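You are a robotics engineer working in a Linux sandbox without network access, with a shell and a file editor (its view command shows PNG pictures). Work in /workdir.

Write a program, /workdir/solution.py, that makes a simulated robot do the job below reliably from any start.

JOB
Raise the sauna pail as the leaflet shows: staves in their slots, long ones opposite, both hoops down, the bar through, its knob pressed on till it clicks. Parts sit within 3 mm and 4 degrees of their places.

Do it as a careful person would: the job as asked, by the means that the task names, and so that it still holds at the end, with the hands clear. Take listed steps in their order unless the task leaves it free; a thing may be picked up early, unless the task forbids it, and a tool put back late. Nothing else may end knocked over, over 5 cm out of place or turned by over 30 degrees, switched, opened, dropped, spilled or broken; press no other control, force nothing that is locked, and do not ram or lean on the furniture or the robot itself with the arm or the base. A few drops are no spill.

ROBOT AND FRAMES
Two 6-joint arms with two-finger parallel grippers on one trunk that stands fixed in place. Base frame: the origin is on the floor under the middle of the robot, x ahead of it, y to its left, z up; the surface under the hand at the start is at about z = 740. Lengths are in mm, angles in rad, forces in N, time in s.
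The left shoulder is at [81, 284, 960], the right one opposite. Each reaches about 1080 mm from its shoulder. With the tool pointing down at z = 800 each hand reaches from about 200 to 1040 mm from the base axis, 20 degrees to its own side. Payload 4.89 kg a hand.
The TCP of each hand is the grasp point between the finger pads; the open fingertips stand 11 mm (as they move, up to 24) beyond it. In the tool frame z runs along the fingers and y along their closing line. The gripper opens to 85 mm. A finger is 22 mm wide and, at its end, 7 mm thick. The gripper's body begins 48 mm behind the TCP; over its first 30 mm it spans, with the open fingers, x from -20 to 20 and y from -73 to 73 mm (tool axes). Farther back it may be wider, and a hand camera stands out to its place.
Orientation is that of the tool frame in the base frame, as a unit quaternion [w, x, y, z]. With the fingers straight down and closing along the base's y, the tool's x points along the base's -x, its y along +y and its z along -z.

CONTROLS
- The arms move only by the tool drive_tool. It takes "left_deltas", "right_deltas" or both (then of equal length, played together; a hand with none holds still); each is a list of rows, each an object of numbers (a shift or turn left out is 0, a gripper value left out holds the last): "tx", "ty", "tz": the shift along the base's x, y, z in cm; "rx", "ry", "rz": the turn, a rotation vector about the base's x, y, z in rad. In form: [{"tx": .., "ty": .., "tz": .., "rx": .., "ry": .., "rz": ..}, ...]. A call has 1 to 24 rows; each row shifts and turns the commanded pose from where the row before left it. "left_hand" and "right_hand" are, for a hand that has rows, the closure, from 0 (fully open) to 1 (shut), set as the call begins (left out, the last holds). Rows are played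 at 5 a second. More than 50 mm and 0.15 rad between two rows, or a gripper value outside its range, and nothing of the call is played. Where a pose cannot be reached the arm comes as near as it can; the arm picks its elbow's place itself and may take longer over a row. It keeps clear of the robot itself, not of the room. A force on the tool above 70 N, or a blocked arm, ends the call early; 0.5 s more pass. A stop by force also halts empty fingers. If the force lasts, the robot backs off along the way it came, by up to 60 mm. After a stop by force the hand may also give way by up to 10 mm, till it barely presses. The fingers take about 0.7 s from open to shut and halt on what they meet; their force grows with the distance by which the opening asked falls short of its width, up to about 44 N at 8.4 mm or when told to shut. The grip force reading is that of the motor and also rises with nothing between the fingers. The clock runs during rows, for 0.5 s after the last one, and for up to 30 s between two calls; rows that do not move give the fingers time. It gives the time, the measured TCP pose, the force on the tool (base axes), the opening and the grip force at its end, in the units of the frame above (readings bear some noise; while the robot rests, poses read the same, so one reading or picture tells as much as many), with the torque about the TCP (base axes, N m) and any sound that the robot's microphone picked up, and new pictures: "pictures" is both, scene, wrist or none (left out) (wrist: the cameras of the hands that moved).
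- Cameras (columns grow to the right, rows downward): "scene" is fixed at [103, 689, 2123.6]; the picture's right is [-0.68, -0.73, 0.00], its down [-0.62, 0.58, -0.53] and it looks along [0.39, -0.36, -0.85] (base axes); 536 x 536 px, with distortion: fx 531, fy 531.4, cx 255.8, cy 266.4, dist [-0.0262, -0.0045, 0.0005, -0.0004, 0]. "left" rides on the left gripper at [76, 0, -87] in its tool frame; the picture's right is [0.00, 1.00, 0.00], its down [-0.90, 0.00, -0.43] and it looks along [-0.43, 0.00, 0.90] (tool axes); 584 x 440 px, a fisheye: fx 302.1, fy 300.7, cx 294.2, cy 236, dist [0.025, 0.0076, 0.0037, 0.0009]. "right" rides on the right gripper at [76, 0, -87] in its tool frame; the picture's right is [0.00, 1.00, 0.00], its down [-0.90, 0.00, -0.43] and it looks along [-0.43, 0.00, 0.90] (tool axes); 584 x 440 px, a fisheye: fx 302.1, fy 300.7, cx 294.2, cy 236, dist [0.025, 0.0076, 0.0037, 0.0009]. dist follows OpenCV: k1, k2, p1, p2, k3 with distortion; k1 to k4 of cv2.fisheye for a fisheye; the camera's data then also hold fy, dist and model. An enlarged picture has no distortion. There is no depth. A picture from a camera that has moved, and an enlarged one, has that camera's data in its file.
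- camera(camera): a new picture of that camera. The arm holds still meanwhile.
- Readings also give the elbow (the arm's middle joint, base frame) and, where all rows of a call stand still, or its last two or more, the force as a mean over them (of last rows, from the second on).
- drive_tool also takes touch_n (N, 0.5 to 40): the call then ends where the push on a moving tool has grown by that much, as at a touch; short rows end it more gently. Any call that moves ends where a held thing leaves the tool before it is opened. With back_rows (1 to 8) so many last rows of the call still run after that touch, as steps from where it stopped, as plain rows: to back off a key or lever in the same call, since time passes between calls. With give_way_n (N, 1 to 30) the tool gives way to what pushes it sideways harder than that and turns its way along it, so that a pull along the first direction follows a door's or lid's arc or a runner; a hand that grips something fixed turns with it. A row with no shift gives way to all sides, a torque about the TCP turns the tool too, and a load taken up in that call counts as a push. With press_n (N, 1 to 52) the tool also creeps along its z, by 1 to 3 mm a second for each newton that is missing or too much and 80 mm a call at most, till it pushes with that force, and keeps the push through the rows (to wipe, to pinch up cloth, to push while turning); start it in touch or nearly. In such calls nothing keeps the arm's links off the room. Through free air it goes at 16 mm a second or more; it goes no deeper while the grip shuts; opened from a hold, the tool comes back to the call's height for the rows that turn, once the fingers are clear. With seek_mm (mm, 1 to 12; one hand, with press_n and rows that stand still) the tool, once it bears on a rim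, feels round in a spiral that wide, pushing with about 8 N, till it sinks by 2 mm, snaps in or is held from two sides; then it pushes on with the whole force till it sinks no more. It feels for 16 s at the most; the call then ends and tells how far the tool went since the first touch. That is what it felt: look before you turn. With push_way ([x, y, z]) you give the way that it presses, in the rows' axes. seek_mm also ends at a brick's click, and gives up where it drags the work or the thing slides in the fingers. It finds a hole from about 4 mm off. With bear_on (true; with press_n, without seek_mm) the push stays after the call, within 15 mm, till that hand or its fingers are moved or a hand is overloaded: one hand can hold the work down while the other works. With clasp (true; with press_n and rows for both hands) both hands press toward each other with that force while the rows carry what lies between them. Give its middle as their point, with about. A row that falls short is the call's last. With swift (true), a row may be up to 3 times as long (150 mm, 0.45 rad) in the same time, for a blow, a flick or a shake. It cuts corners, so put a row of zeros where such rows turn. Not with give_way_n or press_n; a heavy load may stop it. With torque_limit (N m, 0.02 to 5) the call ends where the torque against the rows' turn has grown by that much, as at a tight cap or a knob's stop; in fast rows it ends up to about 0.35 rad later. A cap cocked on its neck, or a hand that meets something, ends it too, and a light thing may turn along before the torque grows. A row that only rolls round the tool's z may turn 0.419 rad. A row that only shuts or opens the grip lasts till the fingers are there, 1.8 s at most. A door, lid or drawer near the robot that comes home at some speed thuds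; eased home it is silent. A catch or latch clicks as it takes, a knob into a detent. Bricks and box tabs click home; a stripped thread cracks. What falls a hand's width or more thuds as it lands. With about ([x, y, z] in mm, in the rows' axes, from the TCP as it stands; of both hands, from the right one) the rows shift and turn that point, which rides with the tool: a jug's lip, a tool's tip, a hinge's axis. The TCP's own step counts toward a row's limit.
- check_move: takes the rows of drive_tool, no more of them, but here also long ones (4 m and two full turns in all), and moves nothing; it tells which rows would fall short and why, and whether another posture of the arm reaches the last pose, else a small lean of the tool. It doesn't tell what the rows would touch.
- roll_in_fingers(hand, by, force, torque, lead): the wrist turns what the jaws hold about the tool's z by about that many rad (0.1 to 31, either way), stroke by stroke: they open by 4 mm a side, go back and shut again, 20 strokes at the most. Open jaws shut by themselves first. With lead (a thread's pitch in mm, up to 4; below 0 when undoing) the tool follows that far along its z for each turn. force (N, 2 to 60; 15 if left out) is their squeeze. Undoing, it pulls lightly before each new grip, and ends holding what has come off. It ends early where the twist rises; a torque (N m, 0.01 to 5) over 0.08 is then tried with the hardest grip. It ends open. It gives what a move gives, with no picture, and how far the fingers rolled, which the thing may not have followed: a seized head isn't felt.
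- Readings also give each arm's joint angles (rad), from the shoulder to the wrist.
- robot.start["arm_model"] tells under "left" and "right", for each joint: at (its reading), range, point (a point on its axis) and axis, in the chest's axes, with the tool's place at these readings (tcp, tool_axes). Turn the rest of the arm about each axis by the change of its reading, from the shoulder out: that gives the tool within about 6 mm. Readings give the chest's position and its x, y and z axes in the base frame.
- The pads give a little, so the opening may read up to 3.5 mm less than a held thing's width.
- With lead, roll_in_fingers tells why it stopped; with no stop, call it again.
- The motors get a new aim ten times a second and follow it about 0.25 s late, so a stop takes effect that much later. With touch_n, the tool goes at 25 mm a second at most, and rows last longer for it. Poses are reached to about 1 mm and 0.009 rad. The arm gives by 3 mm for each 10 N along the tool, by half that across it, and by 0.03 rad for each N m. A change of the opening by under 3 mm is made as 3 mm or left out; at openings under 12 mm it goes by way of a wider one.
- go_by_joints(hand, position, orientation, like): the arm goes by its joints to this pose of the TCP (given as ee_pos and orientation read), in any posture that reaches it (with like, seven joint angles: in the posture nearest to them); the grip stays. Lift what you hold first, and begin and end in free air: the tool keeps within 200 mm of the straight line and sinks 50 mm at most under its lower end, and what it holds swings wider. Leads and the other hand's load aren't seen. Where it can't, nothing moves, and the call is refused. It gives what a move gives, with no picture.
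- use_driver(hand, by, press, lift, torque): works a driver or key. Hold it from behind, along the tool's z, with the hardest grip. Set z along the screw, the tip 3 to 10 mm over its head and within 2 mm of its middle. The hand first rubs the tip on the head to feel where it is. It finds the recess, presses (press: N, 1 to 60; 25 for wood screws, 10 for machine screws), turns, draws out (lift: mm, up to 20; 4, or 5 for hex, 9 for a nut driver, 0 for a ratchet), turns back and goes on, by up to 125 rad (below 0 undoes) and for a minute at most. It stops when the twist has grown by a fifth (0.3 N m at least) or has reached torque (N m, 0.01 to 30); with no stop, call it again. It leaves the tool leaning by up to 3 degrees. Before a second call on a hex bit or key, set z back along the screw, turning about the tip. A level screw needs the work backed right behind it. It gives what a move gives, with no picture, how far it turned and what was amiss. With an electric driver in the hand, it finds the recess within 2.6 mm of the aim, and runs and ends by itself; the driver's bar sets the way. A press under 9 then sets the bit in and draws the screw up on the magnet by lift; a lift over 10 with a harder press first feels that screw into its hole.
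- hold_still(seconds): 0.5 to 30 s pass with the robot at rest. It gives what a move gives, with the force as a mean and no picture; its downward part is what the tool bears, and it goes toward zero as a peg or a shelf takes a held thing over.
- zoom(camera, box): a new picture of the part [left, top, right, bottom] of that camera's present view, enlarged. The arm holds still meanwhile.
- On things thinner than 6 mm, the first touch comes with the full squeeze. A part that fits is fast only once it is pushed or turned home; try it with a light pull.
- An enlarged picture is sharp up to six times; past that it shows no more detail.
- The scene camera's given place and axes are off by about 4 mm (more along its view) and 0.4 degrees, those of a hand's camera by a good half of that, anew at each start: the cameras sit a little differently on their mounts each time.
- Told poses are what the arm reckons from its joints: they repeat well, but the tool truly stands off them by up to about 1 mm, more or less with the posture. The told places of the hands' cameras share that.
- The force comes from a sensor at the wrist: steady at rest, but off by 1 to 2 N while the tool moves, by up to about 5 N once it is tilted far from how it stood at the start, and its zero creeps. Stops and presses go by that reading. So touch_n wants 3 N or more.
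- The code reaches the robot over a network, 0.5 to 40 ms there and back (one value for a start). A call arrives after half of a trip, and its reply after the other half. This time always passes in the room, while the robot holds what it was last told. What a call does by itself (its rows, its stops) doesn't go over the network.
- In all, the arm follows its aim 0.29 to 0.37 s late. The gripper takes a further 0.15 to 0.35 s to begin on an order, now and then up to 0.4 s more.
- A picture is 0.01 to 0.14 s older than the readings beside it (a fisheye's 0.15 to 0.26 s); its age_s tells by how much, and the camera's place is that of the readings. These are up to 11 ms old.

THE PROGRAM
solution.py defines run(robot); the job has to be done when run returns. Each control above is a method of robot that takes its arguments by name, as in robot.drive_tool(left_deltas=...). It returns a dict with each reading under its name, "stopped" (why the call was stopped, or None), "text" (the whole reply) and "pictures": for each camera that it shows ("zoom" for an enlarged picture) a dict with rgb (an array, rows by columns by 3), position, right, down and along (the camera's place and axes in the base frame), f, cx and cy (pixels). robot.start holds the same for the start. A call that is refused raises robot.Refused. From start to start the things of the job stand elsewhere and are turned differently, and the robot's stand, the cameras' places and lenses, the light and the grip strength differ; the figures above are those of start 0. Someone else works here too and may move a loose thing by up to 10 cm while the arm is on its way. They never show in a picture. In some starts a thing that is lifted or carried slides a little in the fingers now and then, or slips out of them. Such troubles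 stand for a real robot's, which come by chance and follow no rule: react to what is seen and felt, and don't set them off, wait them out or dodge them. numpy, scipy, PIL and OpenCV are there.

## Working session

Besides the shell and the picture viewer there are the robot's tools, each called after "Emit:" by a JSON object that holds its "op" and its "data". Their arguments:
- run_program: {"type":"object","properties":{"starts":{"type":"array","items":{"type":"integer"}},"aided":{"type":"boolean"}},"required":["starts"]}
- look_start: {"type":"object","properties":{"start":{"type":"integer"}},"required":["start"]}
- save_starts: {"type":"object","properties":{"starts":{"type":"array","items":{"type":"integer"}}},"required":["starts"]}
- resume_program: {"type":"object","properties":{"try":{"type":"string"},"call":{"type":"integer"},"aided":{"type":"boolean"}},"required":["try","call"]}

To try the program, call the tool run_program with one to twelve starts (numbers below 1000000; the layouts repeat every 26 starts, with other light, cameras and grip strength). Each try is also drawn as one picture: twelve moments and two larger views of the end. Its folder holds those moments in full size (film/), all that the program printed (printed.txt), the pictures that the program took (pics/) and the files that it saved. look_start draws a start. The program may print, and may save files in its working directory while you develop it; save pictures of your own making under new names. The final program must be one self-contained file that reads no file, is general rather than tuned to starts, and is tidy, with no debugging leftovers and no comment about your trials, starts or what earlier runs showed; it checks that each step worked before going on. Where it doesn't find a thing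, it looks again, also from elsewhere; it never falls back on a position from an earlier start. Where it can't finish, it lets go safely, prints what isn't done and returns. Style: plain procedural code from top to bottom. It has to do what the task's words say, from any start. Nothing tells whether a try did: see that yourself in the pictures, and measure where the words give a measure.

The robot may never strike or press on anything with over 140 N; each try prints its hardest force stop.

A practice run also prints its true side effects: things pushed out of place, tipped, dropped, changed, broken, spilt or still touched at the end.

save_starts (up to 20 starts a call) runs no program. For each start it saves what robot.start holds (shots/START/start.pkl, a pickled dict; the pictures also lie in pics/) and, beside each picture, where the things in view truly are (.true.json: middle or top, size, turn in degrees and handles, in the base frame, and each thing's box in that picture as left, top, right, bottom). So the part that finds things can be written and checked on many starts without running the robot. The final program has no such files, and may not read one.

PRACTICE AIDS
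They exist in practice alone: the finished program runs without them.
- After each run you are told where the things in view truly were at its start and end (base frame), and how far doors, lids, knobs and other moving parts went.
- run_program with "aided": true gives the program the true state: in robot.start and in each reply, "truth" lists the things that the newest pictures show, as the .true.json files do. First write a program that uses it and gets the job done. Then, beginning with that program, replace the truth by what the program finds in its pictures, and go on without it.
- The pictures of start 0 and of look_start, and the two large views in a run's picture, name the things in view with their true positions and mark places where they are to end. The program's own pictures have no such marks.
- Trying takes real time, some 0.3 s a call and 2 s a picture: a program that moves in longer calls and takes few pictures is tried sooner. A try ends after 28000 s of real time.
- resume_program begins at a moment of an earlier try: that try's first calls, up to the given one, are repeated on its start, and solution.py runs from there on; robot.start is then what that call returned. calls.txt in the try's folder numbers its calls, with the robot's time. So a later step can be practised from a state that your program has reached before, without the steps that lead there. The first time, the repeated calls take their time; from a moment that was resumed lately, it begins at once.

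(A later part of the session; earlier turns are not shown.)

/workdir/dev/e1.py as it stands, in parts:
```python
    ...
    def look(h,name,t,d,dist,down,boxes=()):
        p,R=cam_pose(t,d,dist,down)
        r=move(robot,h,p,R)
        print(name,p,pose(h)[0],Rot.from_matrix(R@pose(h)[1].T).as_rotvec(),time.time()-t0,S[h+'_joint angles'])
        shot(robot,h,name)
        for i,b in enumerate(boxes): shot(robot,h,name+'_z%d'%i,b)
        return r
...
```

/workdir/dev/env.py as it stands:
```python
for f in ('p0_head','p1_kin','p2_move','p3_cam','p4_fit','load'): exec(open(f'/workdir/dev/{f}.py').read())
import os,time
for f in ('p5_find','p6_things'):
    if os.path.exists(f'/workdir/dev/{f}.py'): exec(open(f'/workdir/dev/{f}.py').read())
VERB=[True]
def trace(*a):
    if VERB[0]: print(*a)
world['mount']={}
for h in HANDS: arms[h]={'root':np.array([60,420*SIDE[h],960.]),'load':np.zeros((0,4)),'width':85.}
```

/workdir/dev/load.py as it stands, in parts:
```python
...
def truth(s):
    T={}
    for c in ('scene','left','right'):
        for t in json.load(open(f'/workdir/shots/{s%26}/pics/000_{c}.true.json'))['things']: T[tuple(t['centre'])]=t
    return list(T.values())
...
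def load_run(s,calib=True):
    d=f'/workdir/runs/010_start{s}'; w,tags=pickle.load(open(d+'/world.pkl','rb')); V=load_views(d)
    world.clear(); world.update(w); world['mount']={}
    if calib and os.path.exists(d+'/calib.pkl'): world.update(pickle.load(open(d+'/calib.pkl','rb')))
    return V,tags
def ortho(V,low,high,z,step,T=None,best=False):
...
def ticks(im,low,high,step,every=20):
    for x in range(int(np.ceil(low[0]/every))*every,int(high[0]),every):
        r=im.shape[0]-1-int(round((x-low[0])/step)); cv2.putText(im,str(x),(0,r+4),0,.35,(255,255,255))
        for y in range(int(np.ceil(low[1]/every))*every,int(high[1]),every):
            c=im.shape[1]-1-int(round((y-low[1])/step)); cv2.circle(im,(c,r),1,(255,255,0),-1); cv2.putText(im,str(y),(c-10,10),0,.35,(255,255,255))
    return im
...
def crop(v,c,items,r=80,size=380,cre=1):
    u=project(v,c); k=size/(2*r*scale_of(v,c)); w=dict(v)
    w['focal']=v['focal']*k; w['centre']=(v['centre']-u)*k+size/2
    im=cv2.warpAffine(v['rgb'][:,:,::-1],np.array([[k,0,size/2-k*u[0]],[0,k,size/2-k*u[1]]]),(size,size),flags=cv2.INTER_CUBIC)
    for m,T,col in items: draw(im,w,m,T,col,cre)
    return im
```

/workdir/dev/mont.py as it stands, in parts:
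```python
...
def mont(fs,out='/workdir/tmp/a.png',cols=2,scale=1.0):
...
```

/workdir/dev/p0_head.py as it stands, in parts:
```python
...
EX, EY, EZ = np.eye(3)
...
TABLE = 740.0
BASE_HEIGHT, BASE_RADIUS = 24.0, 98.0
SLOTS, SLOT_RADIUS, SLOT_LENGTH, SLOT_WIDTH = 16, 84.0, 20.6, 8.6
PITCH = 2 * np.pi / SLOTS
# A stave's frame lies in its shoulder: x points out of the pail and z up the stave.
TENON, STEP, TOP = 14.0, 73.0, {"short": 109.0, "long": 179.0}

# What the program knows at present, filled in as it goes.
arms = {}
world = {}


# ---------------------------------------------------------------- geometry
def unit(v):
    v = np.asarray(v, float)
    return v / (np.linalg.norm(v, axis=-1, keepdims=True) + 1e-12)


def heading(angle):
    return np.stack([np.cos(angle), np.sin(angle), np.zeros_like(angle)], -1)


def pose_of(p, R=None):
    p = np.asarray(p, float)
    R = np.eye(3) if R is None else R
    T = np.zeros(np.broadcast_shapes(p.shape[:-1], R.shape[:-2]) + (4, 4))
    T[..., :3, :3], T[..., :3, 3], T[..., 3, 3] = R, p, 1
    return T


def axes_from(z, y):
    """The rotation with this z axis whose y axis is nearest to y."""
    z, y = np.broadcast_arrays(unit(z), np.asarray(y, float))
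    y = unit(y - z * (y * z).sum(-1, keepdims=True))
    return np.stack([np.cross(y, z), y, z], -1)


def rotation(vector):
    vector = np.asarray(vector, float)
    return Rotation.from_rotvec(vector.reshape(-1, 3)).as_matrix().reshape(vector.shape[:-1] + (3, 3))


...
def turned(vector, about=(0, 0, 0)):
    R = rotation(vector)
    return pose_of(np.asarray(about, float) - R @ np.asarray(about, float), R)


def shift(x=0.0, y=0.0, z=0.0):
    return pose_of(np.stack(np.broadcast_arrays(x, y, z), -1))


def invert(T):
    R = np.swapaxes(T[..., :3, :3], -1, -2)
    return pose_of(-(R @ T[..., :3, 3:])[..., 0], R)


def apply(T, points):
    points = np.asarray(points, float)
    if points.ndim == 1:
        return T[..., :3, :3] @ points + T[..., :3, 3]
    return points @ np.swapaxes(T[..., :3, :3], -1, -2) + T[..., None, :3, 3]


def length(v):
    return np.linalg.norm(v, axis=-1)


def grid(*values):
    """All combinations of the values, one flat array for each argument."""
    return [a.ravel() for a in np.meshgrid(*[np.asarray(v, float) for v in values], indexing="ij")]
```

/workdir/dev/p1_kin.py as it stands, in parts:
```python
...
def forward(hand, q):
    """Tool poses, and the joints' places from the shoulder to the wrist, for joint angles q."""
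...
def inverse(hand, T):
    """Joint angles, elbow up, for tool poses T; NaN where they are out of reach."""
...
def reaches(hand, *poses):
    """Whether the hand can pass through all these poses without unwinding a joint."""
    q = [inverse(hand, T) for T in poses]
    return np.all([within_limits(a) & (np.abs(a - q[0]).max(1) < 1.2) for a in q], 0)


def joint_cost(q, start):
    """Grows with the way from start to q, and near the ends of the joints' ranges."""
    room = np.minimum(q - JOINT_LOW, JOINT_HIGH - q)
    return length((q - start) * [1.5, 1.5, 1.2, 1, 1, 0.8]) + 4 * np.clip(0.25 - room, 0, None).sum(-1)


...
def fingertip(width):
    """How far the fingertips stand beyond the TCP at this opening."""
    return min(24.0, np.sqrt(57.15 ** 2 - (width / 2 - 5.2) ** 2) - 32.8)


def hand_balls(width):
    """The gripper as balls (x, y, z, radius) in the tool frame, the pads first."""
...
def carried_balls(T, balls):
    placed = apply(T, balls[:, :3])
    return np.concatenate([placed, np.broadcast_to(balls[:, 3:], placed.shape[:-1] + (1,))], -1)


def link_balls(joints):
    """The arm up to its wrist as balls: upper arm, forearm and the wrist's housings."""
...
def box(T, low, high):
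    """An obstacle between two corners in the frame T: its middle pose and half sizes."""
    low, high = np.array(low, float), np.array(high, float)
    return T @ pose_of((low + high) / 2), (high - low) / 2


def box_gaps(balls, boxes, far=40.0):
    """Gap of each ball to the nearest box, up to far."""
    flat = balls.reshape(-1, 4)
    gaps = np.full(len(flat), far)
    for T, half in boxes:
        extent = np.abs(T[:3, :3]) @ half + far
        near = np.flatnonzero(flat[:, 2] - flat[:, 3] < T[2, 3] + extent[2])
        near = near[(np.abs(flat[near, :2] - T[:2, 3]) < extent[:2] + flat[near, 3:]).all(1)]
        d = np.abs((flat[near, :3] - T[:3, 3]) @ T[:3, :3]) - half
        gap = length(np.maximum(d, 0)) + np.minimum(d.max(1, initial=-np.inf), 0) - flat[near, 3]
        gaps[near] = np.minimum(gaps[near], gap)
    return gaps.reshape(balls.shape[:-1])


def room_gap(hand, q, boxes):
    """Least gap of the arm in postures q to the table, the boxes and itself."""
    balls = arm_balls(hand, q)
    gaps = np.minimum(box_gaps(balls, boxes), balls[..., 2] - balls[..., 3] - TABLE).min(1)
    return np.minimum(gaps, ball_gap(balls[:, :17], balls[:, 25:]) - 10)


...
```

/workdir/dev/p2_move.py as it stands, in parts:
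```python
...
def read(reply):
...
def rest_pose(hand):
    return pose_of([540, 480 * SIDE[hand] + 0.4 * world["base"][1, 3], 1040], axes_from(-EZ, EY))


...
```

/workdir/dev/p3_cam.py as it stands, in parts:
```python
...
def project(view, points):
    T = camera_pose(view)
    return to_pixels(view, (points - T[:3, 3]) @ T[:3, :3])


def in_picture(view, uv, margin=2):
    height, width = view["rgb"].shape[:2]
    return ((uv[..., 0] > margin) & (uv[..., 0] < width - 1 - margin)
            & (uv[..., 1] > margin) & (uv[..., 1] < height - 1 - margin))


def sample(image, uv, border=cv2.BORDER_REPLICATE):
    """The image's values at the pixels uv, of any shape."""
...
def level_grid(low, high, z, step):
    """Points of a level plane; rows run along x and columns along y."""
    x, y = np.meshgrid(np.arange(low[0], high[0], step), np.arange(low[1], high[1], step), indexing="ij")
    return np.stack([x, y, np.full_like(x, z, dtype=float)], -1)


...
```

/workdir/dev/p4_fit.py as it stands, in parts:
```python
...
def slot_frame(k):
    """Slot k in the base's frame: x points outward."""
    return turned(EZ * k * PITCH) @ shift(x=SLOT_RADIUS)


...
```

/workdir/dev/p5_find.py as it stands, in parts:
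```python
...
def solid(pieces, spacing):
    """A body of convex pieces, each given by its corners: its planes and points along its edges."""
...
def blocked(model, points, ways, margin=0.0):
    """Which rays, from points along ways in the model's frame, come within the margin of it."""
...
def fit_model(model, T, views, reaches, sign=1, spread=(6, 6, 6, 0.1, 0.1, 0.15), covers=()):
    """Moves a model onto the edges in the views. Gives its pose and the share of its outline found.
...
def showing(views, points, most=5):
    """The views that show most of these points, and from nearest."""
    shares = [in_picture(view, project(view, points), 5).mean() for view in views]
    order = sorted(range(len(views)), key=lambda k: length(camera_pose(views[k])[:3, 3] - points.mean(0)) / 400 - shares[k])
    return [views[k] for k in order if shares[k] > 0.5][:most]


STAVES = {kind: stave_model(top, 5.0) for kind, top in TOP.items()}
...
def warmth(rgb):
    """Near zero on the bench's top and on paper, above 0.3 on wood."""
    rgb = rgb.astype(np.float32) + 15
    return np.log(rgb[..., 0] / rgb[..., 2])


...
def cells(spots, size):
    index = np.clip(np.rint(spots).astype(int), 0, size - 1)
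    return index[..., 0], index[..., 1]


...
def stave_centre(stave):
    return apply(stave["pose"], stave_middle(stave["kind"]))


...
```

```bash
cd /workdir; cat > tmp/m.py <<'E'
exec(open('/workdir/dev/env.py').read())
V,tags=load_run(19); B=pose_of([710,-100,0])
ims=[]
for z in (756,764,772):
    lo,hi=(-215,-130),(-85,150)
    ims.append(ticks(ortho([v for v in V[:24]],lo,hi,z,0.35,B),lo,hi,.35,20))
vs=showing(V[24:],apply(B,np.array([(-175,0,760.),(-110,0,760)])),8)
print(len(vs))
c=apply(B,np.array([-170,10,760.]))
cr=[crop(v,c,[],r=125,size=400) for v in showing(V[:24],c[None],4)]
ims.append(np.hstack(cr[:2]))
mont(ims,cols=2)
E
python3 tmp/m.py
```

```text
1
```

View /workdir/tmp/a.png

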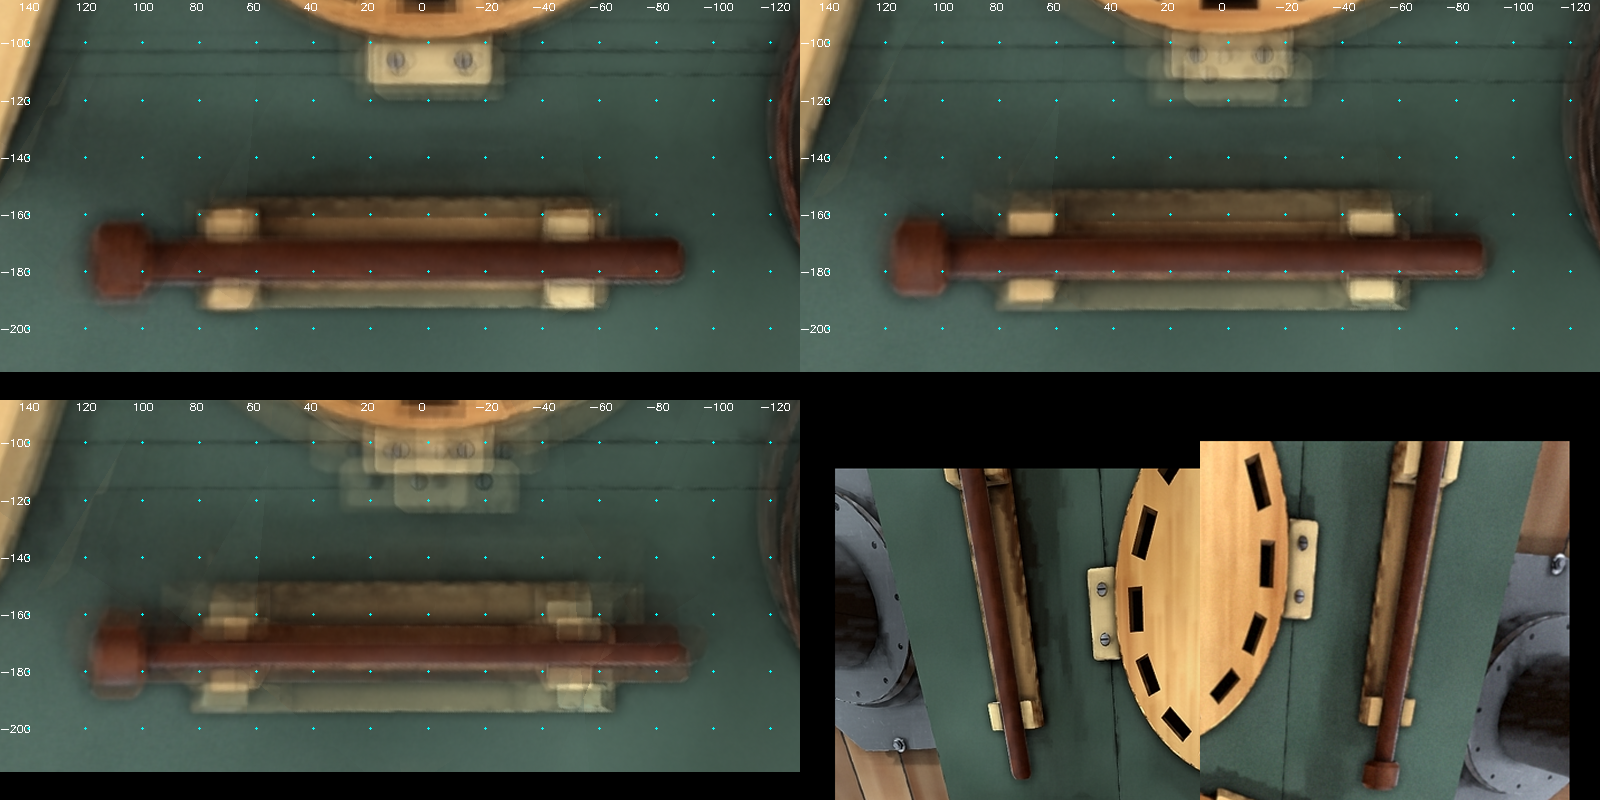

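```bash
cd /workdir/dev; python3 - <<'E'
s=open('p0_head.py').read()
s=s.replace('''"long": 179.0}
''','''"long": 179.0}
HOLE_HEIGHT, HOLE_RADIUS = 155.0, 7.5
# A hoop's frame lies in the middle of its foot. Sizes are inner radius, outer radius and height.
HOOP_SIZES = {"wide": (92.0, 97.0, 28.0), "narrow": (89.0, 94.0, 18.0)}
# The bar's frame lies under its head and z points to its tip; the knob's lies in its mouth and z points inward.
BAR_RADIUS, BAR_LENGTH, HEAD_RADIUS, HEAD_LENGTH = 6.5, 188.0, 13.0, 18.0
KNOB_RADIUS, KNOB_LENGTH = 13.0, 22.0
''')
open('p0_head.py','w').write(s)
E
cat > p6_things.py <<'E'
# ---------------------------------------------------------------- finding the other things
def round_corners(profile):
    return np.concatenate([radius * heading(np.arange(16) * np.pi / 8) + z * EZ for radius, z in profile])


def rims(circles, count):
    """A model of circular edges, each given by radius, height and the ways its wall and its flat face look."""
    out = heading(np.arange(count) * 2 * np.pi / count)
    points = np.concatenate([radius * out + z * EZ for radius, z, _, _ in circles])
    normals = np.concatenate([np.stack([wall * out, 0 * out + flat * EZ], 1) for _, _, wall, flat in circles])
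    return {"planes": [], "corners": points, "points": points, "normals": normals, "shares": np.ones(len(points)),
            "tangents": np.tile(np.cross(EZ, out), (len(circles), 1))}


def hoop_model(inner, outer, height):
    return rims([(inner, 0, -1, -1), (inner, height, -1, 1), (outer, 0, 1, -1), (outer, height, 1, 1)], 72)


def bar_model(radius=BAR_RADIUS, reach=BAR_LENGTH, head=HEAD_RADIUS, back=HEAD_LENGTH):
    return solid([round_corners([(radius, 0), (radius, reach - 2), (radius - 2, reach)]),
                  round_corners([(head - 3, 0), (head, -3), (head, 3 - back), (head - 3, -back)])], 5.0)


def knob_model(radius=KNOB_RADIUS, height=KNOB_LENGTH):
    return solid([round_corners([(radius, 0), (radius, height - 3), (radius - 3, height)])], 3.0)


MODELS = {"bar": bar_model(), "knob": knob_model(), **{name: hoop_model(*size) for name, size in HOOP_SIZES.items()}}
MAP_STEP = 2.0


def dark_wood(rgb):
    red = rgb[..., 0].astype(np.float32)
    return np.clip((red - 1.15 * rgb[..., 1] - 2) / 12, 0, 1) * np.clip((185 - red) / 30, 0, 1) * (rgb[..., 1] < 0.6 * red + 6)


def light_wood(rgb):
    return np.clip((warmth(rgb) - 0.2) / 0.1, 0, 1) * np.clip((rgb[..., 0] - np.float32(150)) / 25, 0, 1)


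def bench_top(rgb):
    return np.clip((rgb[..., 1] - np.float32(1.02) * np.maximum(rgb[..., 0], rgb[..., 2] * np.float32(0.95))) / 3, 0, 1)


def paper(rgb):
    return ((warmth(rgb) < 0.22) & (rgb.min(-1) > 135)).astype(np.float32)


def holes(rgb):
    red = rgb[..., 0].astype(np.float32)
    wood = cv2.morphologyEx(red, cv2.MORPH_CLOSE, np.ones((21, 21)))
    return np.clip(2.5 * (wood - red) / (wood + 20) - 0.7, 0, 1)


def mosaic(views, feature, points):
    """The mean of a feature over the views that show each of the points."""
    total, count = np.zeros((2,) + points.shape[:-1], np.float32)
    for view in views:
        uv = project(view, points)
        seen = in_picture(view, uv) & (sample(view["hidden"], uv) == 0)
        total += seen * sample(feature(view["rgb"]).astype(np.float32), uv)
        count += seen
    return total / np.maximum(count, 1)


def matches(values, points, wanted, unwanted, angles, most):
    """The best places, as score and pose, for a pattern: values high at the wanted spots, low at the unwanted."""
    half = int(length(np.vstack([wanted, unwanted])).max() / MAP_STEP) + 2
    best, turn = np.full(values.shape, -1, np.float32), np.zeros(values.shape)
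    for angle in angles:
        kernel = np.zeros((2 * half + 1,) * 2, np.float32)
        for spots, weight in ((wanted, 1), (unwanted, -1)):
            spots = np.asarray(spots)[:, :2] @ rotation(angle * EZ)[:2, :2].T
            np.add.at(kernel, cells(spots / MAP_STEP + half, len(kernel)), weight / len(spots))
        scores = cv2.filter2D(values, -1, cv2.GaussianBlur(kernel, (0, 0), 0.6), borderType=cv2.BORDER_CONSTANT)
        turn, best = np.where(scores > best, angle, turn), np.maximum(scores, best)
    found = []
    for _ in range(most):
        spot = np.unravel_index(best.argmax(), best.shape)
        found.append((float(best[spot]), pose_of(points[spot], rotation(turn[spot] * EZ))))
        best[length(points - points[spot]) < max(30, half * MAP_STEP)] = -1
    return found


def level_spots(xs, ys):
    return np.stack(grid(xs, ys, [0]), -1)


def circle(*radii):
    return np.concatenate([radius * heading(np.arange(96) * np.pi / 48) for radius in radii])


def area(centre, half, z):
    return level_grid(centre[:2] - half, centre[:2] + half, z, MAP_STEP)


def find_fixed(views):
    """Enters the bench's outline and what stands fast on it: base, cleats, racks and the leaflet's easel."""
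    base, half = world["base"], np.array([460, 760])
    centre = base[:3, 3] + 90 * EX
    points = area(centre, half, TABLE)
    green = cv2.morphologyEx((mosaic(views, bench_top, points) > 0.5).astype(np.uint8), cv2.MORPH_OPEN, np.ones((9, 9)))
    labels, sizes = cv2.connectedComponentsWithStats(green)[1:3]
    world["bench"] = cv2.convexHull(points[(green > 0) & (sizes[labels, 4] > 3000)][:, :2].astype(np.float32))

    fixed = [box(base @ turned(k * np.pi / 12 * EZ), (-BASE_RADIUS, -13, -40), (BASE_RADIUS, 13, 0)) for k in range(12)]
    cleat = level_spots([102, 106, 110], np.arange(-18, 19, 4)) - 12 * EZ
    frames = [base @ turned(k * PITCH * EZ) for k in range(SLOTS)]
    wood = mosaic(views, light_wood, apply(np.array(frames), cleat)).mean(1)
    fixed += [box(T, (90, -23, -40), (115, 23, -12)) for T in frames[wood.reshape(4, -1).sum(0).argmax()::4]]

    points = area(centre, half, TABLE + 22)
    slots = np.concatenate([level_spots([-1, 1], [-7, 0, 7]) + spot for spot in level_spots([-30, 30], [-99, -33, 33, 99])])
    beside = np.concatenate([slots + way for way in (10 * EX, -10 * EX, 22 * EY, -22 * EY)])
    racks = matches(mosaic(views, holes, points), points, slots, beside, np.arange(90) * np.pi / 90, 2)
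    fixed += [box(T, (-51, -131, -40), (51, 131, 0)) for score, T in racks if score > 0.25]

    points = area(centre, half, TABLE)
    along = np.arange(-200, 201, 10)
    score, T = matches(mosaic(views, paper, points), points, level_spots([3, 7, 14, 25], along),
                       np.vstack([level_spots([-3, -8], along), level_spots([3, 7, 14], [-228, -222, 222, 228])]),
                       np.radians(np.arange(-40, 41, 1.0)), 1)[0]
    world["easel"] = [box(T @ turned(np.pi / 6 * EY), (0, -216, -20), (100, 216, 302)),
                      box(T, (110, -216, 0), (300, 216, 180))] if score > 0.3 else []
    world["fixed"] = fixed + world["easel"]
    trace("fixed", [(round(s, 2), R[:3, 3] - base[:3, 3]) for s, R in racks], "easel", round(score, 2), T[:3, 3] - base[:3, 3], T[1, 0])  #DEV


def thing_guesses(name, views, centre, half):
    """Poses in which a hoop, the bar or the knob may lie in this area."""
    if name in HOOP_SIZES:
        inner, outer, height = HOOP_SIZES[name]
        points = area(centre, half, TABLE + 0.7 * height)
        found = matches(mosaic(views, dark_wood, points), points, circle((inner + outer) / 2), circle(inner - 11, outer + 11), [0], 2)
        return [shift(z=-0.7 * height) @ T for score, T in found if score > 0.15]
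    if name == "bar":
        points, along = area(centre, half, TABLE + 18), np.arange(-80, 101, 4)
        wanted = np.vstack([level_spots(along, [-3, 3]), level_spots([-97, -94, -91], np.arange(-9, 10, 2))])
        unwanted = np.vstack([level_spots(along, [-13, 13]), level_spots([-110, 109], np.arange(-9, 10, 1.5))])
        found = matches(mosaic(views, dark_wood, points), points, wanted, unwanted, np.arange(120) * np.pi / 60, 2)
        return [T @ pose_of([-85, 0, z], axes_from(EX, EY)) for score, T in found for z in (3, -8) if score > 0.25]
    points = area(centre, half, TABLE + 14)
    found = matches(mosaic(views, dark_wood, points), points, circle(4, 8, 10), circle(21, 25), [0], 3)
    attitudes = [np.eye(3), np.diag([1.0, -1, -1])] + [axes_from(way, EZ) for way in heading(np.arange(12) * np.pi / 6)]
    return [pose_of(T[:3, 3] * [1, 1, 0] + (TABLE + (KNOB_LENGTH / 2 if R[2, 2] else KNOB_RADIUS)) * EZ, R)
            @ shift(z=-KNOB_LENGTH / 2) for score, T in found for R in attitudes if score > max(0.3, found[0][0] - 0.15)]


def find_thing(name, views, centre, half):
    """Grade and pose of a hoop, the bar or the knob as the views show it in this area."""
    model, fits = MODELS[name], [(None, 0.0)]
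    covers = [(STAVES[stave["kind"]], stave["pose"]) for stave in world["staves"]]
    spread = (6, 6, 6, 0.02, 0.02, 0.001) if name in HOOP_SIZES else (6, 6, 6, 0.15, 0.15, 0.001)
    for T in thing_guesses(name, views, centre, half):
        near = [cover for cover in covers if length((cover[1] - T)[:3, 3]) < (150 if name == "knob" else 300)]
        fits.append(fit_model(model, T, showing(views, apply(T, model["corners"])), (5, 3, 1.8, 1.2), 0, spread, near))
    T, grade = max(fits, key=lambda fit: fit[1])
    trace("thing", name, round(grade, 2), None if T is None else (T[:3, 3], T[:3, 2]), np.sort([f[1] for f in fits])[::-1][:4])  #DEV
    return grade, T
E
cat > t_things.py <<'E'
exec(open('/workdir/dev/env.py').read())
for s in map(int,sys.argv[1:]):
    V,tags=load_run(s); t=time.time(); print('start',s)
    world['staves']=pickle.load(open(f'/workdir/tmp/found{s}.pkl','rb'))[1]
    find_fixed(V[:24]); t1=time.time(); th={}
    for n in MODELS: th[n]=find_thing(n,V[:24],world['base'][:3,3]+60*EX,np.array([360,680]))[1]
    print('bench',world['bench'].min(0)-world['base'][:2,3],world['bench'].max(0)-world['base'][:2,3],round(t1-t),round(time.time()-t1))
    world['things']=th; pickle.dump(dict(world),open(f'/workdir/tmp/world{s}.pkl','wb'))
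E
python3 t_things.py 0 1 2 4 7 > ../tmp/o1 & python3 t_things.py 9 14 15 19 23 > ../tmp/o2; wait; cat ../tmp/o1 ../tmp/o2 | sed 's/array//g; s/  */ /g' | head -48
```

```text
start 0
fixed [(0.93, ([ 74. , 290. , -1.92])), (0.9, ([ 74. , -290. , -1.92]))] easel 0.78 [216. -54. -23.92] 0.03489949670250097
thing bar 0.69 (([585.11, 200.02, 759.52]), ([ 0., -1., -0.])) [0.69 0.5 0.46 0.42]
thing knob 0.78 (([ 693.43, -311.5 , 738.47]), ([ 0. , -0.01, 1. ])) [0.78 0.76 0.63 0.62]
thing wide 0.63 (([617.95, 347.2 , 735.46]), ([-0. , -0.02, 1. ])) [0.63 0.38 0. ]
thing narrow 0.55 (([ 625.05, -157.62, 737.92]), ([0.02, 0. , 1. ])) [0.55 0.54 0. ]
bench [[-248. -648.]] [[470. 648.]] 5 3
start 1
fixed [(0.95, ([ 74. , 290. , -2.1])), (0.8, ([ 76. , -288. , -2.1]))] easel 0.81 [238. -8. -24.1] -0.08715574274765818
thing bar 0.77 (([535.21, -50.25, 761.65]), ([ 0. , -1. , -0.01])) [0.77 0.54 0.45 0.37]
thing knob 0.72 (([ 595.41, -598.21, 738.57]), ([-0.06, 0.01, 1. ])) [0.72 0.71 0.64 0.62]
thing wide 0.6 (([562.34, 122.03, 736.92]), ([-0., 0., 1.])) [0.6 0.4 0. ]
thing narrow 0.58 (([ 613.83, -439.23, 735.7 ]), ([0.02, 0. , 1. ])) [0.58 0.55 0. ]
bench [[-248. -648.]] [[470. 646.]] 4 3
start 2
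fixed [(0.79, ([ 74. , 290. , -2.12])), (0.75, ([ 74. , -290. , -2.12]))] easel 0.83 [238. 22. -24.12] 0.0
thing bar 0.77 (([535.61, 49.66, 760.01]), ([ 0. , -1. , -0.01])) [0.77 0.6 0.47 0.46]
thing knob 0.83 (([ 561.31, -468.64, 738.68]), ([-0. , -0.01, 1. ])) [0.83 0.81 0.61 0.61]
thing wide 0.63 (([602.53, 248.58, 736.16]), ([-0., -0., 1.])) [0.63 0.4 0. ]
thing narrow 0.59 (([604.12, 249.91, 743.51]), ([0.04, 0. , 1. ])) [0.59 0.54 0. ]
bench [[-248. -648.]] [[470. 648.]] 4 4
start 4
fixed [(0.95, ([ 74. , -290. , -1.83])), (0.57, ([ 74. , 290. , -1.83]))] easel 0.79 [204. -0. -23.83] 0.0
thing bar 0.64 (([533.47, 148.51, 757.41]), ([ 0. , -1. , 0.03])) [0.64 0.64 0.46 0.41]
thing knob 0.77 (([ 725.32, -440.7 , 740.37]), ([-0. , -0.01, 1. ])) [0.77 0.74 0.67 0.64]
thing wide 0.61 (([589.21, 377.25, 736.47]), ([0., 0., 1.])) [0.61 0.41 0. ]
thing narrow 0.57 (([591.39, 376.27, 743.97]), ([ 0.05, -0.02, 1. ])) [0.57 0.53 0. ]
bench [[-250. -648.]] [[470. 648.]] 4 3
start 7
fixed [(0.94, ([ 74. , -290. , -1.76])), (0.69, ([ 74. , 290. , -1.76]))] easel 0.66 [208. 62. -23.76] 0.0
thing bar 0.77 (([533.71, 149.59, 759.83]), ([ 0., -1., 0.])) [0.77 0.7 0.41 0.35]
thing knob 0.77 (([ 871.63, -409.32, 739.12]), ([-0.02, -0.01, 1. ])) [0.77 0.75 0.62 0.61]
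thing wide 0.62 (([586.39, 317.5 , 736.61]), ([-0.01, 0. , 1. ])) [0.62 0.4 0. ]
thing narrow 0.59 (([ 634.97, -171.56, 736.23]), ([ 0.01, -0.02, 1. ])) [0.59 0.52 0. ]
bench [[-250. -648.]] [[470. 648.]] 4 4
start 9
fixed [(0.95, ([ 74. , -290. , -2.3])), (0.94, ([ 74. , 290. , -2.3]))] easel 0.76 [230. 8. -24.3] -0.08715574274765818
thing bar 0.74 (([584.48, 100.21, 759.62]), ([ 0., -1., 0.])) [0.74 0.73 0.37 0.36]
thing knob 0.69 (([ 901.49, -246.26, 760.31]), ([ 0.27, -0.17, -0.95])) [0.69 0.69 0.58 0.58]
thing wide 0.59 (([640.34, 237.4 , 736.77]), ([-0.02, -0.01, 1. ])) [0.59 0.38 0. ]
thing narrow 0.57 (([ 610.8 , -217.49, 737.67]), ([-0.02, -0. , 1. ])) [0.57 0.52 0. ]
bench [[-250. -648.]] [[472. 648.]] 4 4
start 14
fixed [(0.97, ([ 74. , -290. , -1.85])), (0.91, ([ 74. , 290. , -1.85]))] easel 0.74 [236. -24. -23.85] -0.08715574274765818
thing bar 0.67 (([535.15, 98.52, 758.82]), ([ 0. , -1. , 0.01])) [0.67 0.48 0.4 0.38]
thing knob 0.78 (([ 784.39, -465.48, 738.54]), ([-0.05, -0. , 1. ])) [0.78 0.76 0.66 0.64]
thing wide 0.61 (([583.04, 236.75, 736.03]), ([ 0. , -0.02, 1. ])) [0.61 0.38 0. ]
thing narrow 0.58 (([ 593.17, -286.27, 737.95]), ([-0.01, 0.01, 1. ])) [0.58 0.49 0. ]
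```

```bash
cd /workdir; cat > tmp/m.py <<'E'
exec(open('/workdir/dev/env.py').read())
from scipy.optimize import minimize
D=[]
for s in (0,1,7,14,19):
    V,tags=load_run(s); w=pickle.load(open(f'tmp/world{s}.pkl','rb')); D.append((V[:24],w))
def score(name,model,show=False):
    out=[]
    for V,w in D:
        world.update(w); T=w['things'][name]; T=pose_of([T[0,3],T[1,3],740]) if name!='bar' else T
        sp=(6,6,.3,.001,.001,.001) if name!='bar' else (6,6,6,.1,.1,.001)
        T,g=fit_model(model,T,showing(V,apply(T,model['corners'])),(3,1.8,1.2),0,sp); out.append(g)
        if show: print(T[:3,3],g)
    return np.mean(out)
for name,f,x0 in (('wide',hoop_model,[92,97,24]),('narrow',hoop_model,[89,94,14]),('knob',knob_model,[13,20]),('bar',bar_model,[6.5,188,13,18])):
    x0=np.array(x0,float)
    r=minimize(lambda x:-score(name,f(*x)),x0,method='Nelder-Mead',options=dict(maxfev=50,initial_simplex=np.vstack([x0,x0+np.eye(len(x0))*1.5])))
    print(name,r.x,r.fun,flush=True)
E
python3 tmp/m.py
```

```text
wide [91.89 95.83 25.01] -0.7417692203691799
narrow [88.5  92.29 14.79] -0.7281325072198024
knob [12.98 20.49] -0.800003544513966
bar [  6.1  188.22  12.01  18.05] -0.8082814075745391
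```

```bash
cd /workdir/dev
python3 - <<'E'
s=open('p0_head.py').read()
s=s.replace('(92.0, 97.0, 28.0), "narrow": (89.0, 94.0, 18.0)','(91.8, 95.8, 25.0), "narrow": (88.6, 92.5, 15.0)').replace("6.5, 188.0, 13.0, 18.0","6.0, 188.0, 12.0, 18.0").replace("13.0, 22.0","13.0, 20.0")
open('p0_head.py','w').write(s)
s=open('p1_kin.py').read()
a=s.index('def box_gaps'); b=s.index('def room_gap')
s=s[:a]+'''def box_gaps(balls, boxes, far=30.0):
    """Gap of each ball to the nearest box, up to far."""
    flat = balls.reshape(-1, 4)
    gaps = np.full(len(flat), far)
    low, high = (flat[:, :3] - flat[:, 3:]).T.copy(), (flat[:, :3] + flat[:, 3:]).T.copy()
    lowest, highest = low.min(1, initial=np.inf), high.max(1, initial=-np.inf)
    for T, half in boxes:
        extent = np.abs(T[:3, :3]) @ half + far
        start, end = T[:3, 3] - extent, T[:3, 3] + extent
        if (lowest < end).all() and (highest > start).all():
            near = np.flatnonzero((low < end[:, None]).all(0) & (high > start[:, None]).all(0))
            d = np.abs((flat[near, :3] - T[:3, 3]) @ T[:3, :3]) - half
            gap = length(np.maximum(d, 0)) + np.minimum(d.max(1, initial=-np.inf), 0) - flat[near, 3]
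            gaps[near] = np.minimum(gaps[near], gap)
    return gaps.reshape(balls.shape[:-1])


def hand_gap(T, width, boxes, far=6.0):
    """Least gap of the gripper at the tool poses T to the boxes, up to far."""
    return box_gaps(carried_balls(T, hand_balls(width)), boxes, far).min(-1)


'''+s[b:]
open('p1_kin.py','w').write(s)
s=open('env.py').read()
s=s.replace("('p5_find','p6_things')","('p5_find','p6_things','p7_plan','p8_stave','p9_rest')")
open('env.py','w').write(s)
E
cat > p7_plan.py <<'E'
# ---------------------------------------------------------------- what stands in the way
BENCH = box(np.eye(4), (0, -1500, TABLE - 100), (2000, 1500, TABLE))


def stave_boxes(stave):
    T, top = stave["pose"], TOP[stave["kind"]]
    return [box(T, (-7, -17, 0), (6.5, 17, STEP)), box(T, (-7, -16.5, STEP), (4, 16.5, top)), box(T, (-4, -10, -TENON), (4, 10, 0))]


def thing_boxes(name, T):
    if name in HOOP_SIZES:
        inner, outer, height = HOOP_SIZES[name]
        return [box(T @ turned(k * np.pi / 10 * EZ), (inner - 1, -15, 0), (outer, 15, height)) for k in range(20)]
    if name == "bar":
        return [box(T, (-6, -6, 0), (6, 6, BAR_LENGTH)), box(T, (-12, -12, -HEAD_LENGTH), (12, 12, 0))]
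    return [box(T, (-13, -13, 0), (13, 13, KNOB_LENGTH))]


def standing_stave(slot, kind, base=None):
    return {"kind": kind, "pose": (world["base"] if base is None else base) @ slot_frame(slot)}


def scene_boxes(*left_out):
    """Boxes round everything on the bench but the staves, or the things by name, that are left out."""
    staves = [stave for stave in world["staves"] if not any(stave is other for other in left_out)]
    staves += [standing_stave(slot, kind) for slot, kind in world["placed"].items()]
    things = [part for name, T in world["things"].items() if name not in left_out for part in thing_boxes(name, T)]
    return world["fixed"] + things + [part for stave in staves for part in stave_boxes(stave)]


def obstacles():
    """What a travelling arm keeps clear of: a layer over the bench and whatever stands out of it."""
    layer = box(np.eye(4), (0, -1500, TABLE), (2000, 1500, TABLE + world["layer"]))
    tall = [(T, half) for T, half in scene_boxes() if T[2, 3] + np.abs(T[2, :3]) @ half > TABLE + world["layer"]]
    return [layer] + tall


def lies_on(upper, lower):
    """Whether one stave keeps another from being lifted."""
    points = apply(lower["pose"], np.stack(grid([0], [-15, 0, 15], np.arange(-8, TOP[lower["kind"]], 6)), -1))
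    T = upper["pose"]
    return upper is not lower and blocked(STAVES[upper["kind"]], apply(invert(T), points + 6 * EZ), 0 * points + T[2, :3], -1.5).any()


# ---------------------------------------------------------------- choosing grasps
def tool_on(points, along, closing, width, depth):
    """Tool poses whose fingertips, shut to this width, reach depth beyond the points."""
    return pose_of(points + unit(along) * np.reshape(depth - fingertip(width), (-1, 1)), axes_from(along, closing))


def approach(T):
    """Poses on the way down to a grasp, from the highest on."""
    return [shift(z=55) @ T @ shift(z=-35), shift(z=25) @ T @ shift(z=-35), T @ shift(z=-35), T @ shift(z=-15), T]


def best_grasp(T, cost, opening, width, hands, boxes, own=(), least=1.0):
    """The cheapest of the tool poses T that a hand reaches with its fingers clear: cost, hand, index.

    The fingers are open to opening on their way, and shut to width; own are boxes round the thing itself.
    """
    tips = np.concatenate([hand_balls(opening)[:60][hand_balls(opening)[:60, 2] > fingertip(opening) - 9]])
    shut = hand_balls(width)[:60]
    shut = shut[shut[:, 2] > fingertip(width) - 4]
    costs = np.array([cost + 0.25 * np.nan_to_num(np.where(reaches(hand, T, approach(T)[0]), joint_cost(
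        inverse(hand, T), inverse(hand, rest_pose(hand))), np.inf), nan=np.inf, posinf=np.inf) + hands[hand] for hand in hands])
    k = np.flatnonzero(np.isfinite(costs.min(0)))
    k = k[box_gaps(carried_balls(T[k], shut), [BENCH] + boxes, 1.0).min(1) > 0.7]
    gap = box_gaps(carried_balls(T[k], tips), boxes, 5.0).min(1)
    k, gap = k[gap > least], gap[gap > least]
    costs = costs[:, k] + 0.12 * (5 - gap) ** 2
    order = np.argsort(costs, axis=None)[:1500]
    for first in range(0, len(order), 30):
        rows, columns = np.unravel_index(order[first:first + 30], costs.shape)
        clear = np.isfinite(costs[rows, columns])
        for step in reversed(approach(T[k[columns]])):
            clear[clear] = hand_gap(step[clear], opening, [BENCH] + boxes + list(own)) > least
        for row, column in zip(rows[clear], columns[clear]):
            hand = list(hands)[row]
            balls = np.concatenate([link_balls(forward(hand, inverse(hand, T[k[column]]))[1])[0],
                                    carried_balls(T[k[column]], hand_balls(opening)[-8:])])
            if box_gaps(balls, [BENCH] + boxes).min() > 6:
                return costs[row, column], hand, k[column]
    return np.inf, None, None


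def plan_pick(stave, hands, boxes):
    """The best way to pick a stave up: its cost, hand, tool pose, opening and the width to be felt."""
    S, top, best = stave["pose"], TOP[stave["kind"]], {"cost": np.inf}
    upright = abs(S[2, 2]) > 0.8
    for skews, openings in (([0], (20, 11)), ([-0.6, -0.3, 0.3, 0.6], (42,))):
        for axis, width in ((1, 35.0), (0, 12.0)):
            if abs(S[2, axis]) > 0.75 or best["cost"] < 6 and any(skews):
                continue
            if upright:
                places, depths = [top - 12 if S[2, 2] > 0 else 8], [12]
            else:
                places, depths = np.arange(8, top - 6, 10), [9, 5.5, 3.5, 1.5, -1, -3.5] if axis else [12, 6, 0, -6]
            place, pitch, roll, skew, side, depth = grid(
                places, np.radians([0, -12, 12, -25, 25, -38, 38, -50, 50]),
                np.radians([0, -6, 6, -12, 12] + [-25, 25] * (abs(S[2, axis]) > 0.2)), skews, [1, -1], depths)
            closing = rotation(skew[:, None] * EZ) @ S[:3, axis]
            down = unit(closing * closing[:, 2:] - EZ)
            lean = rotation(roll[:, None] * np.cross(closing, down))
            along = (lean @ rotation(pitch[:, None] * closing) @ down[..., None])[..., 0]
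            closing = (lean @ closing[..., None])[..., 0] * side[:, None]
            T = tool_on(apply(S, place[:, None] * EZ), along, closing, width, depth)
            bite = depth + (7 if axis else 17) + 8 * np.abs(np.sin(pitch)) - 17 * np.abs(np.sin(roll)) * axis
            cost = ((pitch / 0.6) ** 2 + (roll / 0.17) ** 2 + 4 * (skew != 0) + 3 * np.abs(skew) + 1 - along[:, 2] ** 2
                    + np.where(bite < 5, np.inf, np.clip(12 - bite, 0, None) ** 2 / 12))
            cost += axis if upright else ((place - 0.42 * top) / 30) ** 2 + 2 * (place > top - 48)
            for spare in openings:
                if best["cost"] > cost.min() + 1.5 + (spare < 15):
                    total, hand, k = best_grasp(T, cost + (spare < 15), width + spare, width, hands, boxes, stave_boxes(stave))
                    if total < best["cost"]:
                        best = {"cost": total, "hand": hand, "tool": T[k], "opening": width + spare, "width": width}
                        best["info"] = (place[k], np.degrees([pitch[k], roll[k], skew[k]]).round(), depth[k])  #DEV
    return best
E
cat > t_pick.py <<'E'
exec(open('/workdir/dev/env.py').read())
for s in map(int,sys.argv[1:]):
    world.update(pickle.load(open(f'/workdir/tmp/world{s}.pkl','rb'))); world['placed']={}; t=time.time(); n=0
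    tr=np.array([x['centre'] for x in truth(s)])
    world['staves']=[x for x in world['staves'] if length(tr-stave_centre(x)).min()<8]
    world['things'].pop('narrow') if length((world['things']['narrow']-world['things']['wide'])[:3,3])<50 else 0
    out=[]
    while world['staves']:
        P=[]
        for st in world['staves']:
            if any(lies_on(o,st) for o in world['staves']): continue
            P.append((plan_pick(st,{'left':0,'right':0},scene_boxes(st)),st)); n+=1
        good=[p for p in P if p[0]['cost']<3] or sorted(P,key=lambda p:p[0]['cost'])[:1]
        if not good: print('cycle',[stave_centre(x) for x in world['staves']]); break
        for p,st in good:
            if p['cost']>=3: out.append('   %s %s c%.1f %s o%s'%(stave_centre(st).round(),st['pose'][:3,2].round(1),p['cost'],p.get('info'),p.get('opening')))
            world['staves']=[x for x in world['staves'] if x is not st]
    print(s,n,'plans',round(time.time()-t),'s'); print('\n'.join(out).replace('np.float64','').replace('array',''),flush=True)
E
python3 t_pick.py 0 1 2 4 7 > ../tmp/o1 & python3 t_pick.py 9 14 15 19 23 > ../tmp/o2; wait; cat ../tmp/o1 ../tmp/o2 | sed 's/  */ /g'
```

```text
Traceback (most recent call last):
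  File "/workdir/dev/t_pick.py", line 12, in <module>
    P.append((plan_pick(st,{'left':0,'right':0},scene_boxes(st)),st)); n+=1
              ~~~~~~~~~^^^^^^^^^^^^^^^^^^^^^^^^^^^^^^^^^^^^^^^^^
  File "<string>", line 100, in plan_pick
TypeError: can't multiply sequence by non-int of type 'numpy.bool'
Traceback (most recent call last):
  File "/workdir/dev/t_pick.py", line 12, in <module>
    P.append((plan_pick(st,{'left':0,'right':0},scene_boxes(st)),st)); n+=1
              ~~~~~~~~~^^^^^^^^^^^^^^^^^^^^^^^^^^^^^^^^^^^^^^^^^
  File "<string>", line 100, in plan_pick
TypeError: can't multiply sequence by non-int of type 'numpy.bool'
```

```bash
cd /workdir/dev; sed -i 's/\[-25, 25\] \* (abs(S\[2, axis\]) > 0.2)/([-25, 25] if abs(S[2, axis]) > 0.2 else [])/' p7_plan.py
python3 t_pick.py 0 1 2 4 7 > ../tmp/o1 & python3 t_pick.py 9 14 15 19 23 > ../tmp/o2; wait; cat ../tmp/o1 ../tmp/o2 | sed 's/  */ /g'
```

```text
0 26 plans 2 s
 [894. 33. 747.] [-0.7 -0.7 -0. ] c3.8 ((28.0), ([0., 6., 0.]), (1.5)) o55.0
 [902. 616. 747.] [-0.7 0.7 -0. ] c6.8 ((98.0), ([25., 0., 0.]), (-1.0)) o55.0
1 25 plans 2 s
 [671. 24. 747.] [-1. -0. 0.] c4.1 ((58.0), ([-25., 6., 0.]), (-1.0)) o55.0
 [1022. 188. 748.] [0.4 0.9 0. ] c7.3 ((48.0), ([-25., 0., -34.]), (1.5)) o77.0
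2 16 plans 1 s

4 24 plans 2 s
 [ 864. -209. 749.] [-0.1 1. -0. ] c4.3 ((38.0), ([-12., -6., 0.]), (3.5)) o46.0
 [784. -59. 761.] [-1. -0.2 0.1] c5.9 ((98.0), ([-12., 0., 0.]), (-6.0)) o32.0
7 16 plans 1 s
 [770. 179. 751.] [ 1. -0.2 -0.1] c4.6 ((78.0), ([0., 0., 0.]), (5.5)) o46.0
9 15 plans 1 s

14 18 plans 1 s
 [927. -4. 748.] [0.1 1. 0. ] c11.8 ((38.0), ([ 38., -6., -34.]), (-3.5)) o77.0
15 19 plans 1 s
 [822. 88. 749.] [-1. 0. -0.] c8.2 ((98.0), ([25., 0., 0.]), (-1.0)) o55.0
19 30 plans 2 s
 [ 869. -449. 748.] [ 0.1 -1. 0. ] c3.0 ((58.0), ([25., 0., 0.]), (-1.0)) o46.0
 [920. 390. 755.] [-0.3 0.9 0. ] c3.2 ((48.0), ([-25., -12., 0.]), (3.5)) o55.0
 [ 735. -237. 747.] [-1. -0.3 -0. ] c3.3 ((8.0), ([-12., 0., 0.]), (3.5)) o46.0
 [669. 337. 748.] [-0.5 0.8 -0. ] c3.4 ((118.0), ([0., 0., 0.]), (5.5)) o46.0
23 18 plans 1 s
 [1080. 259. 760.] [-0.3 0.9 0.2] c7.7 ((48.0), ([38., 6., 17.]), (1.5)) o77.0
```

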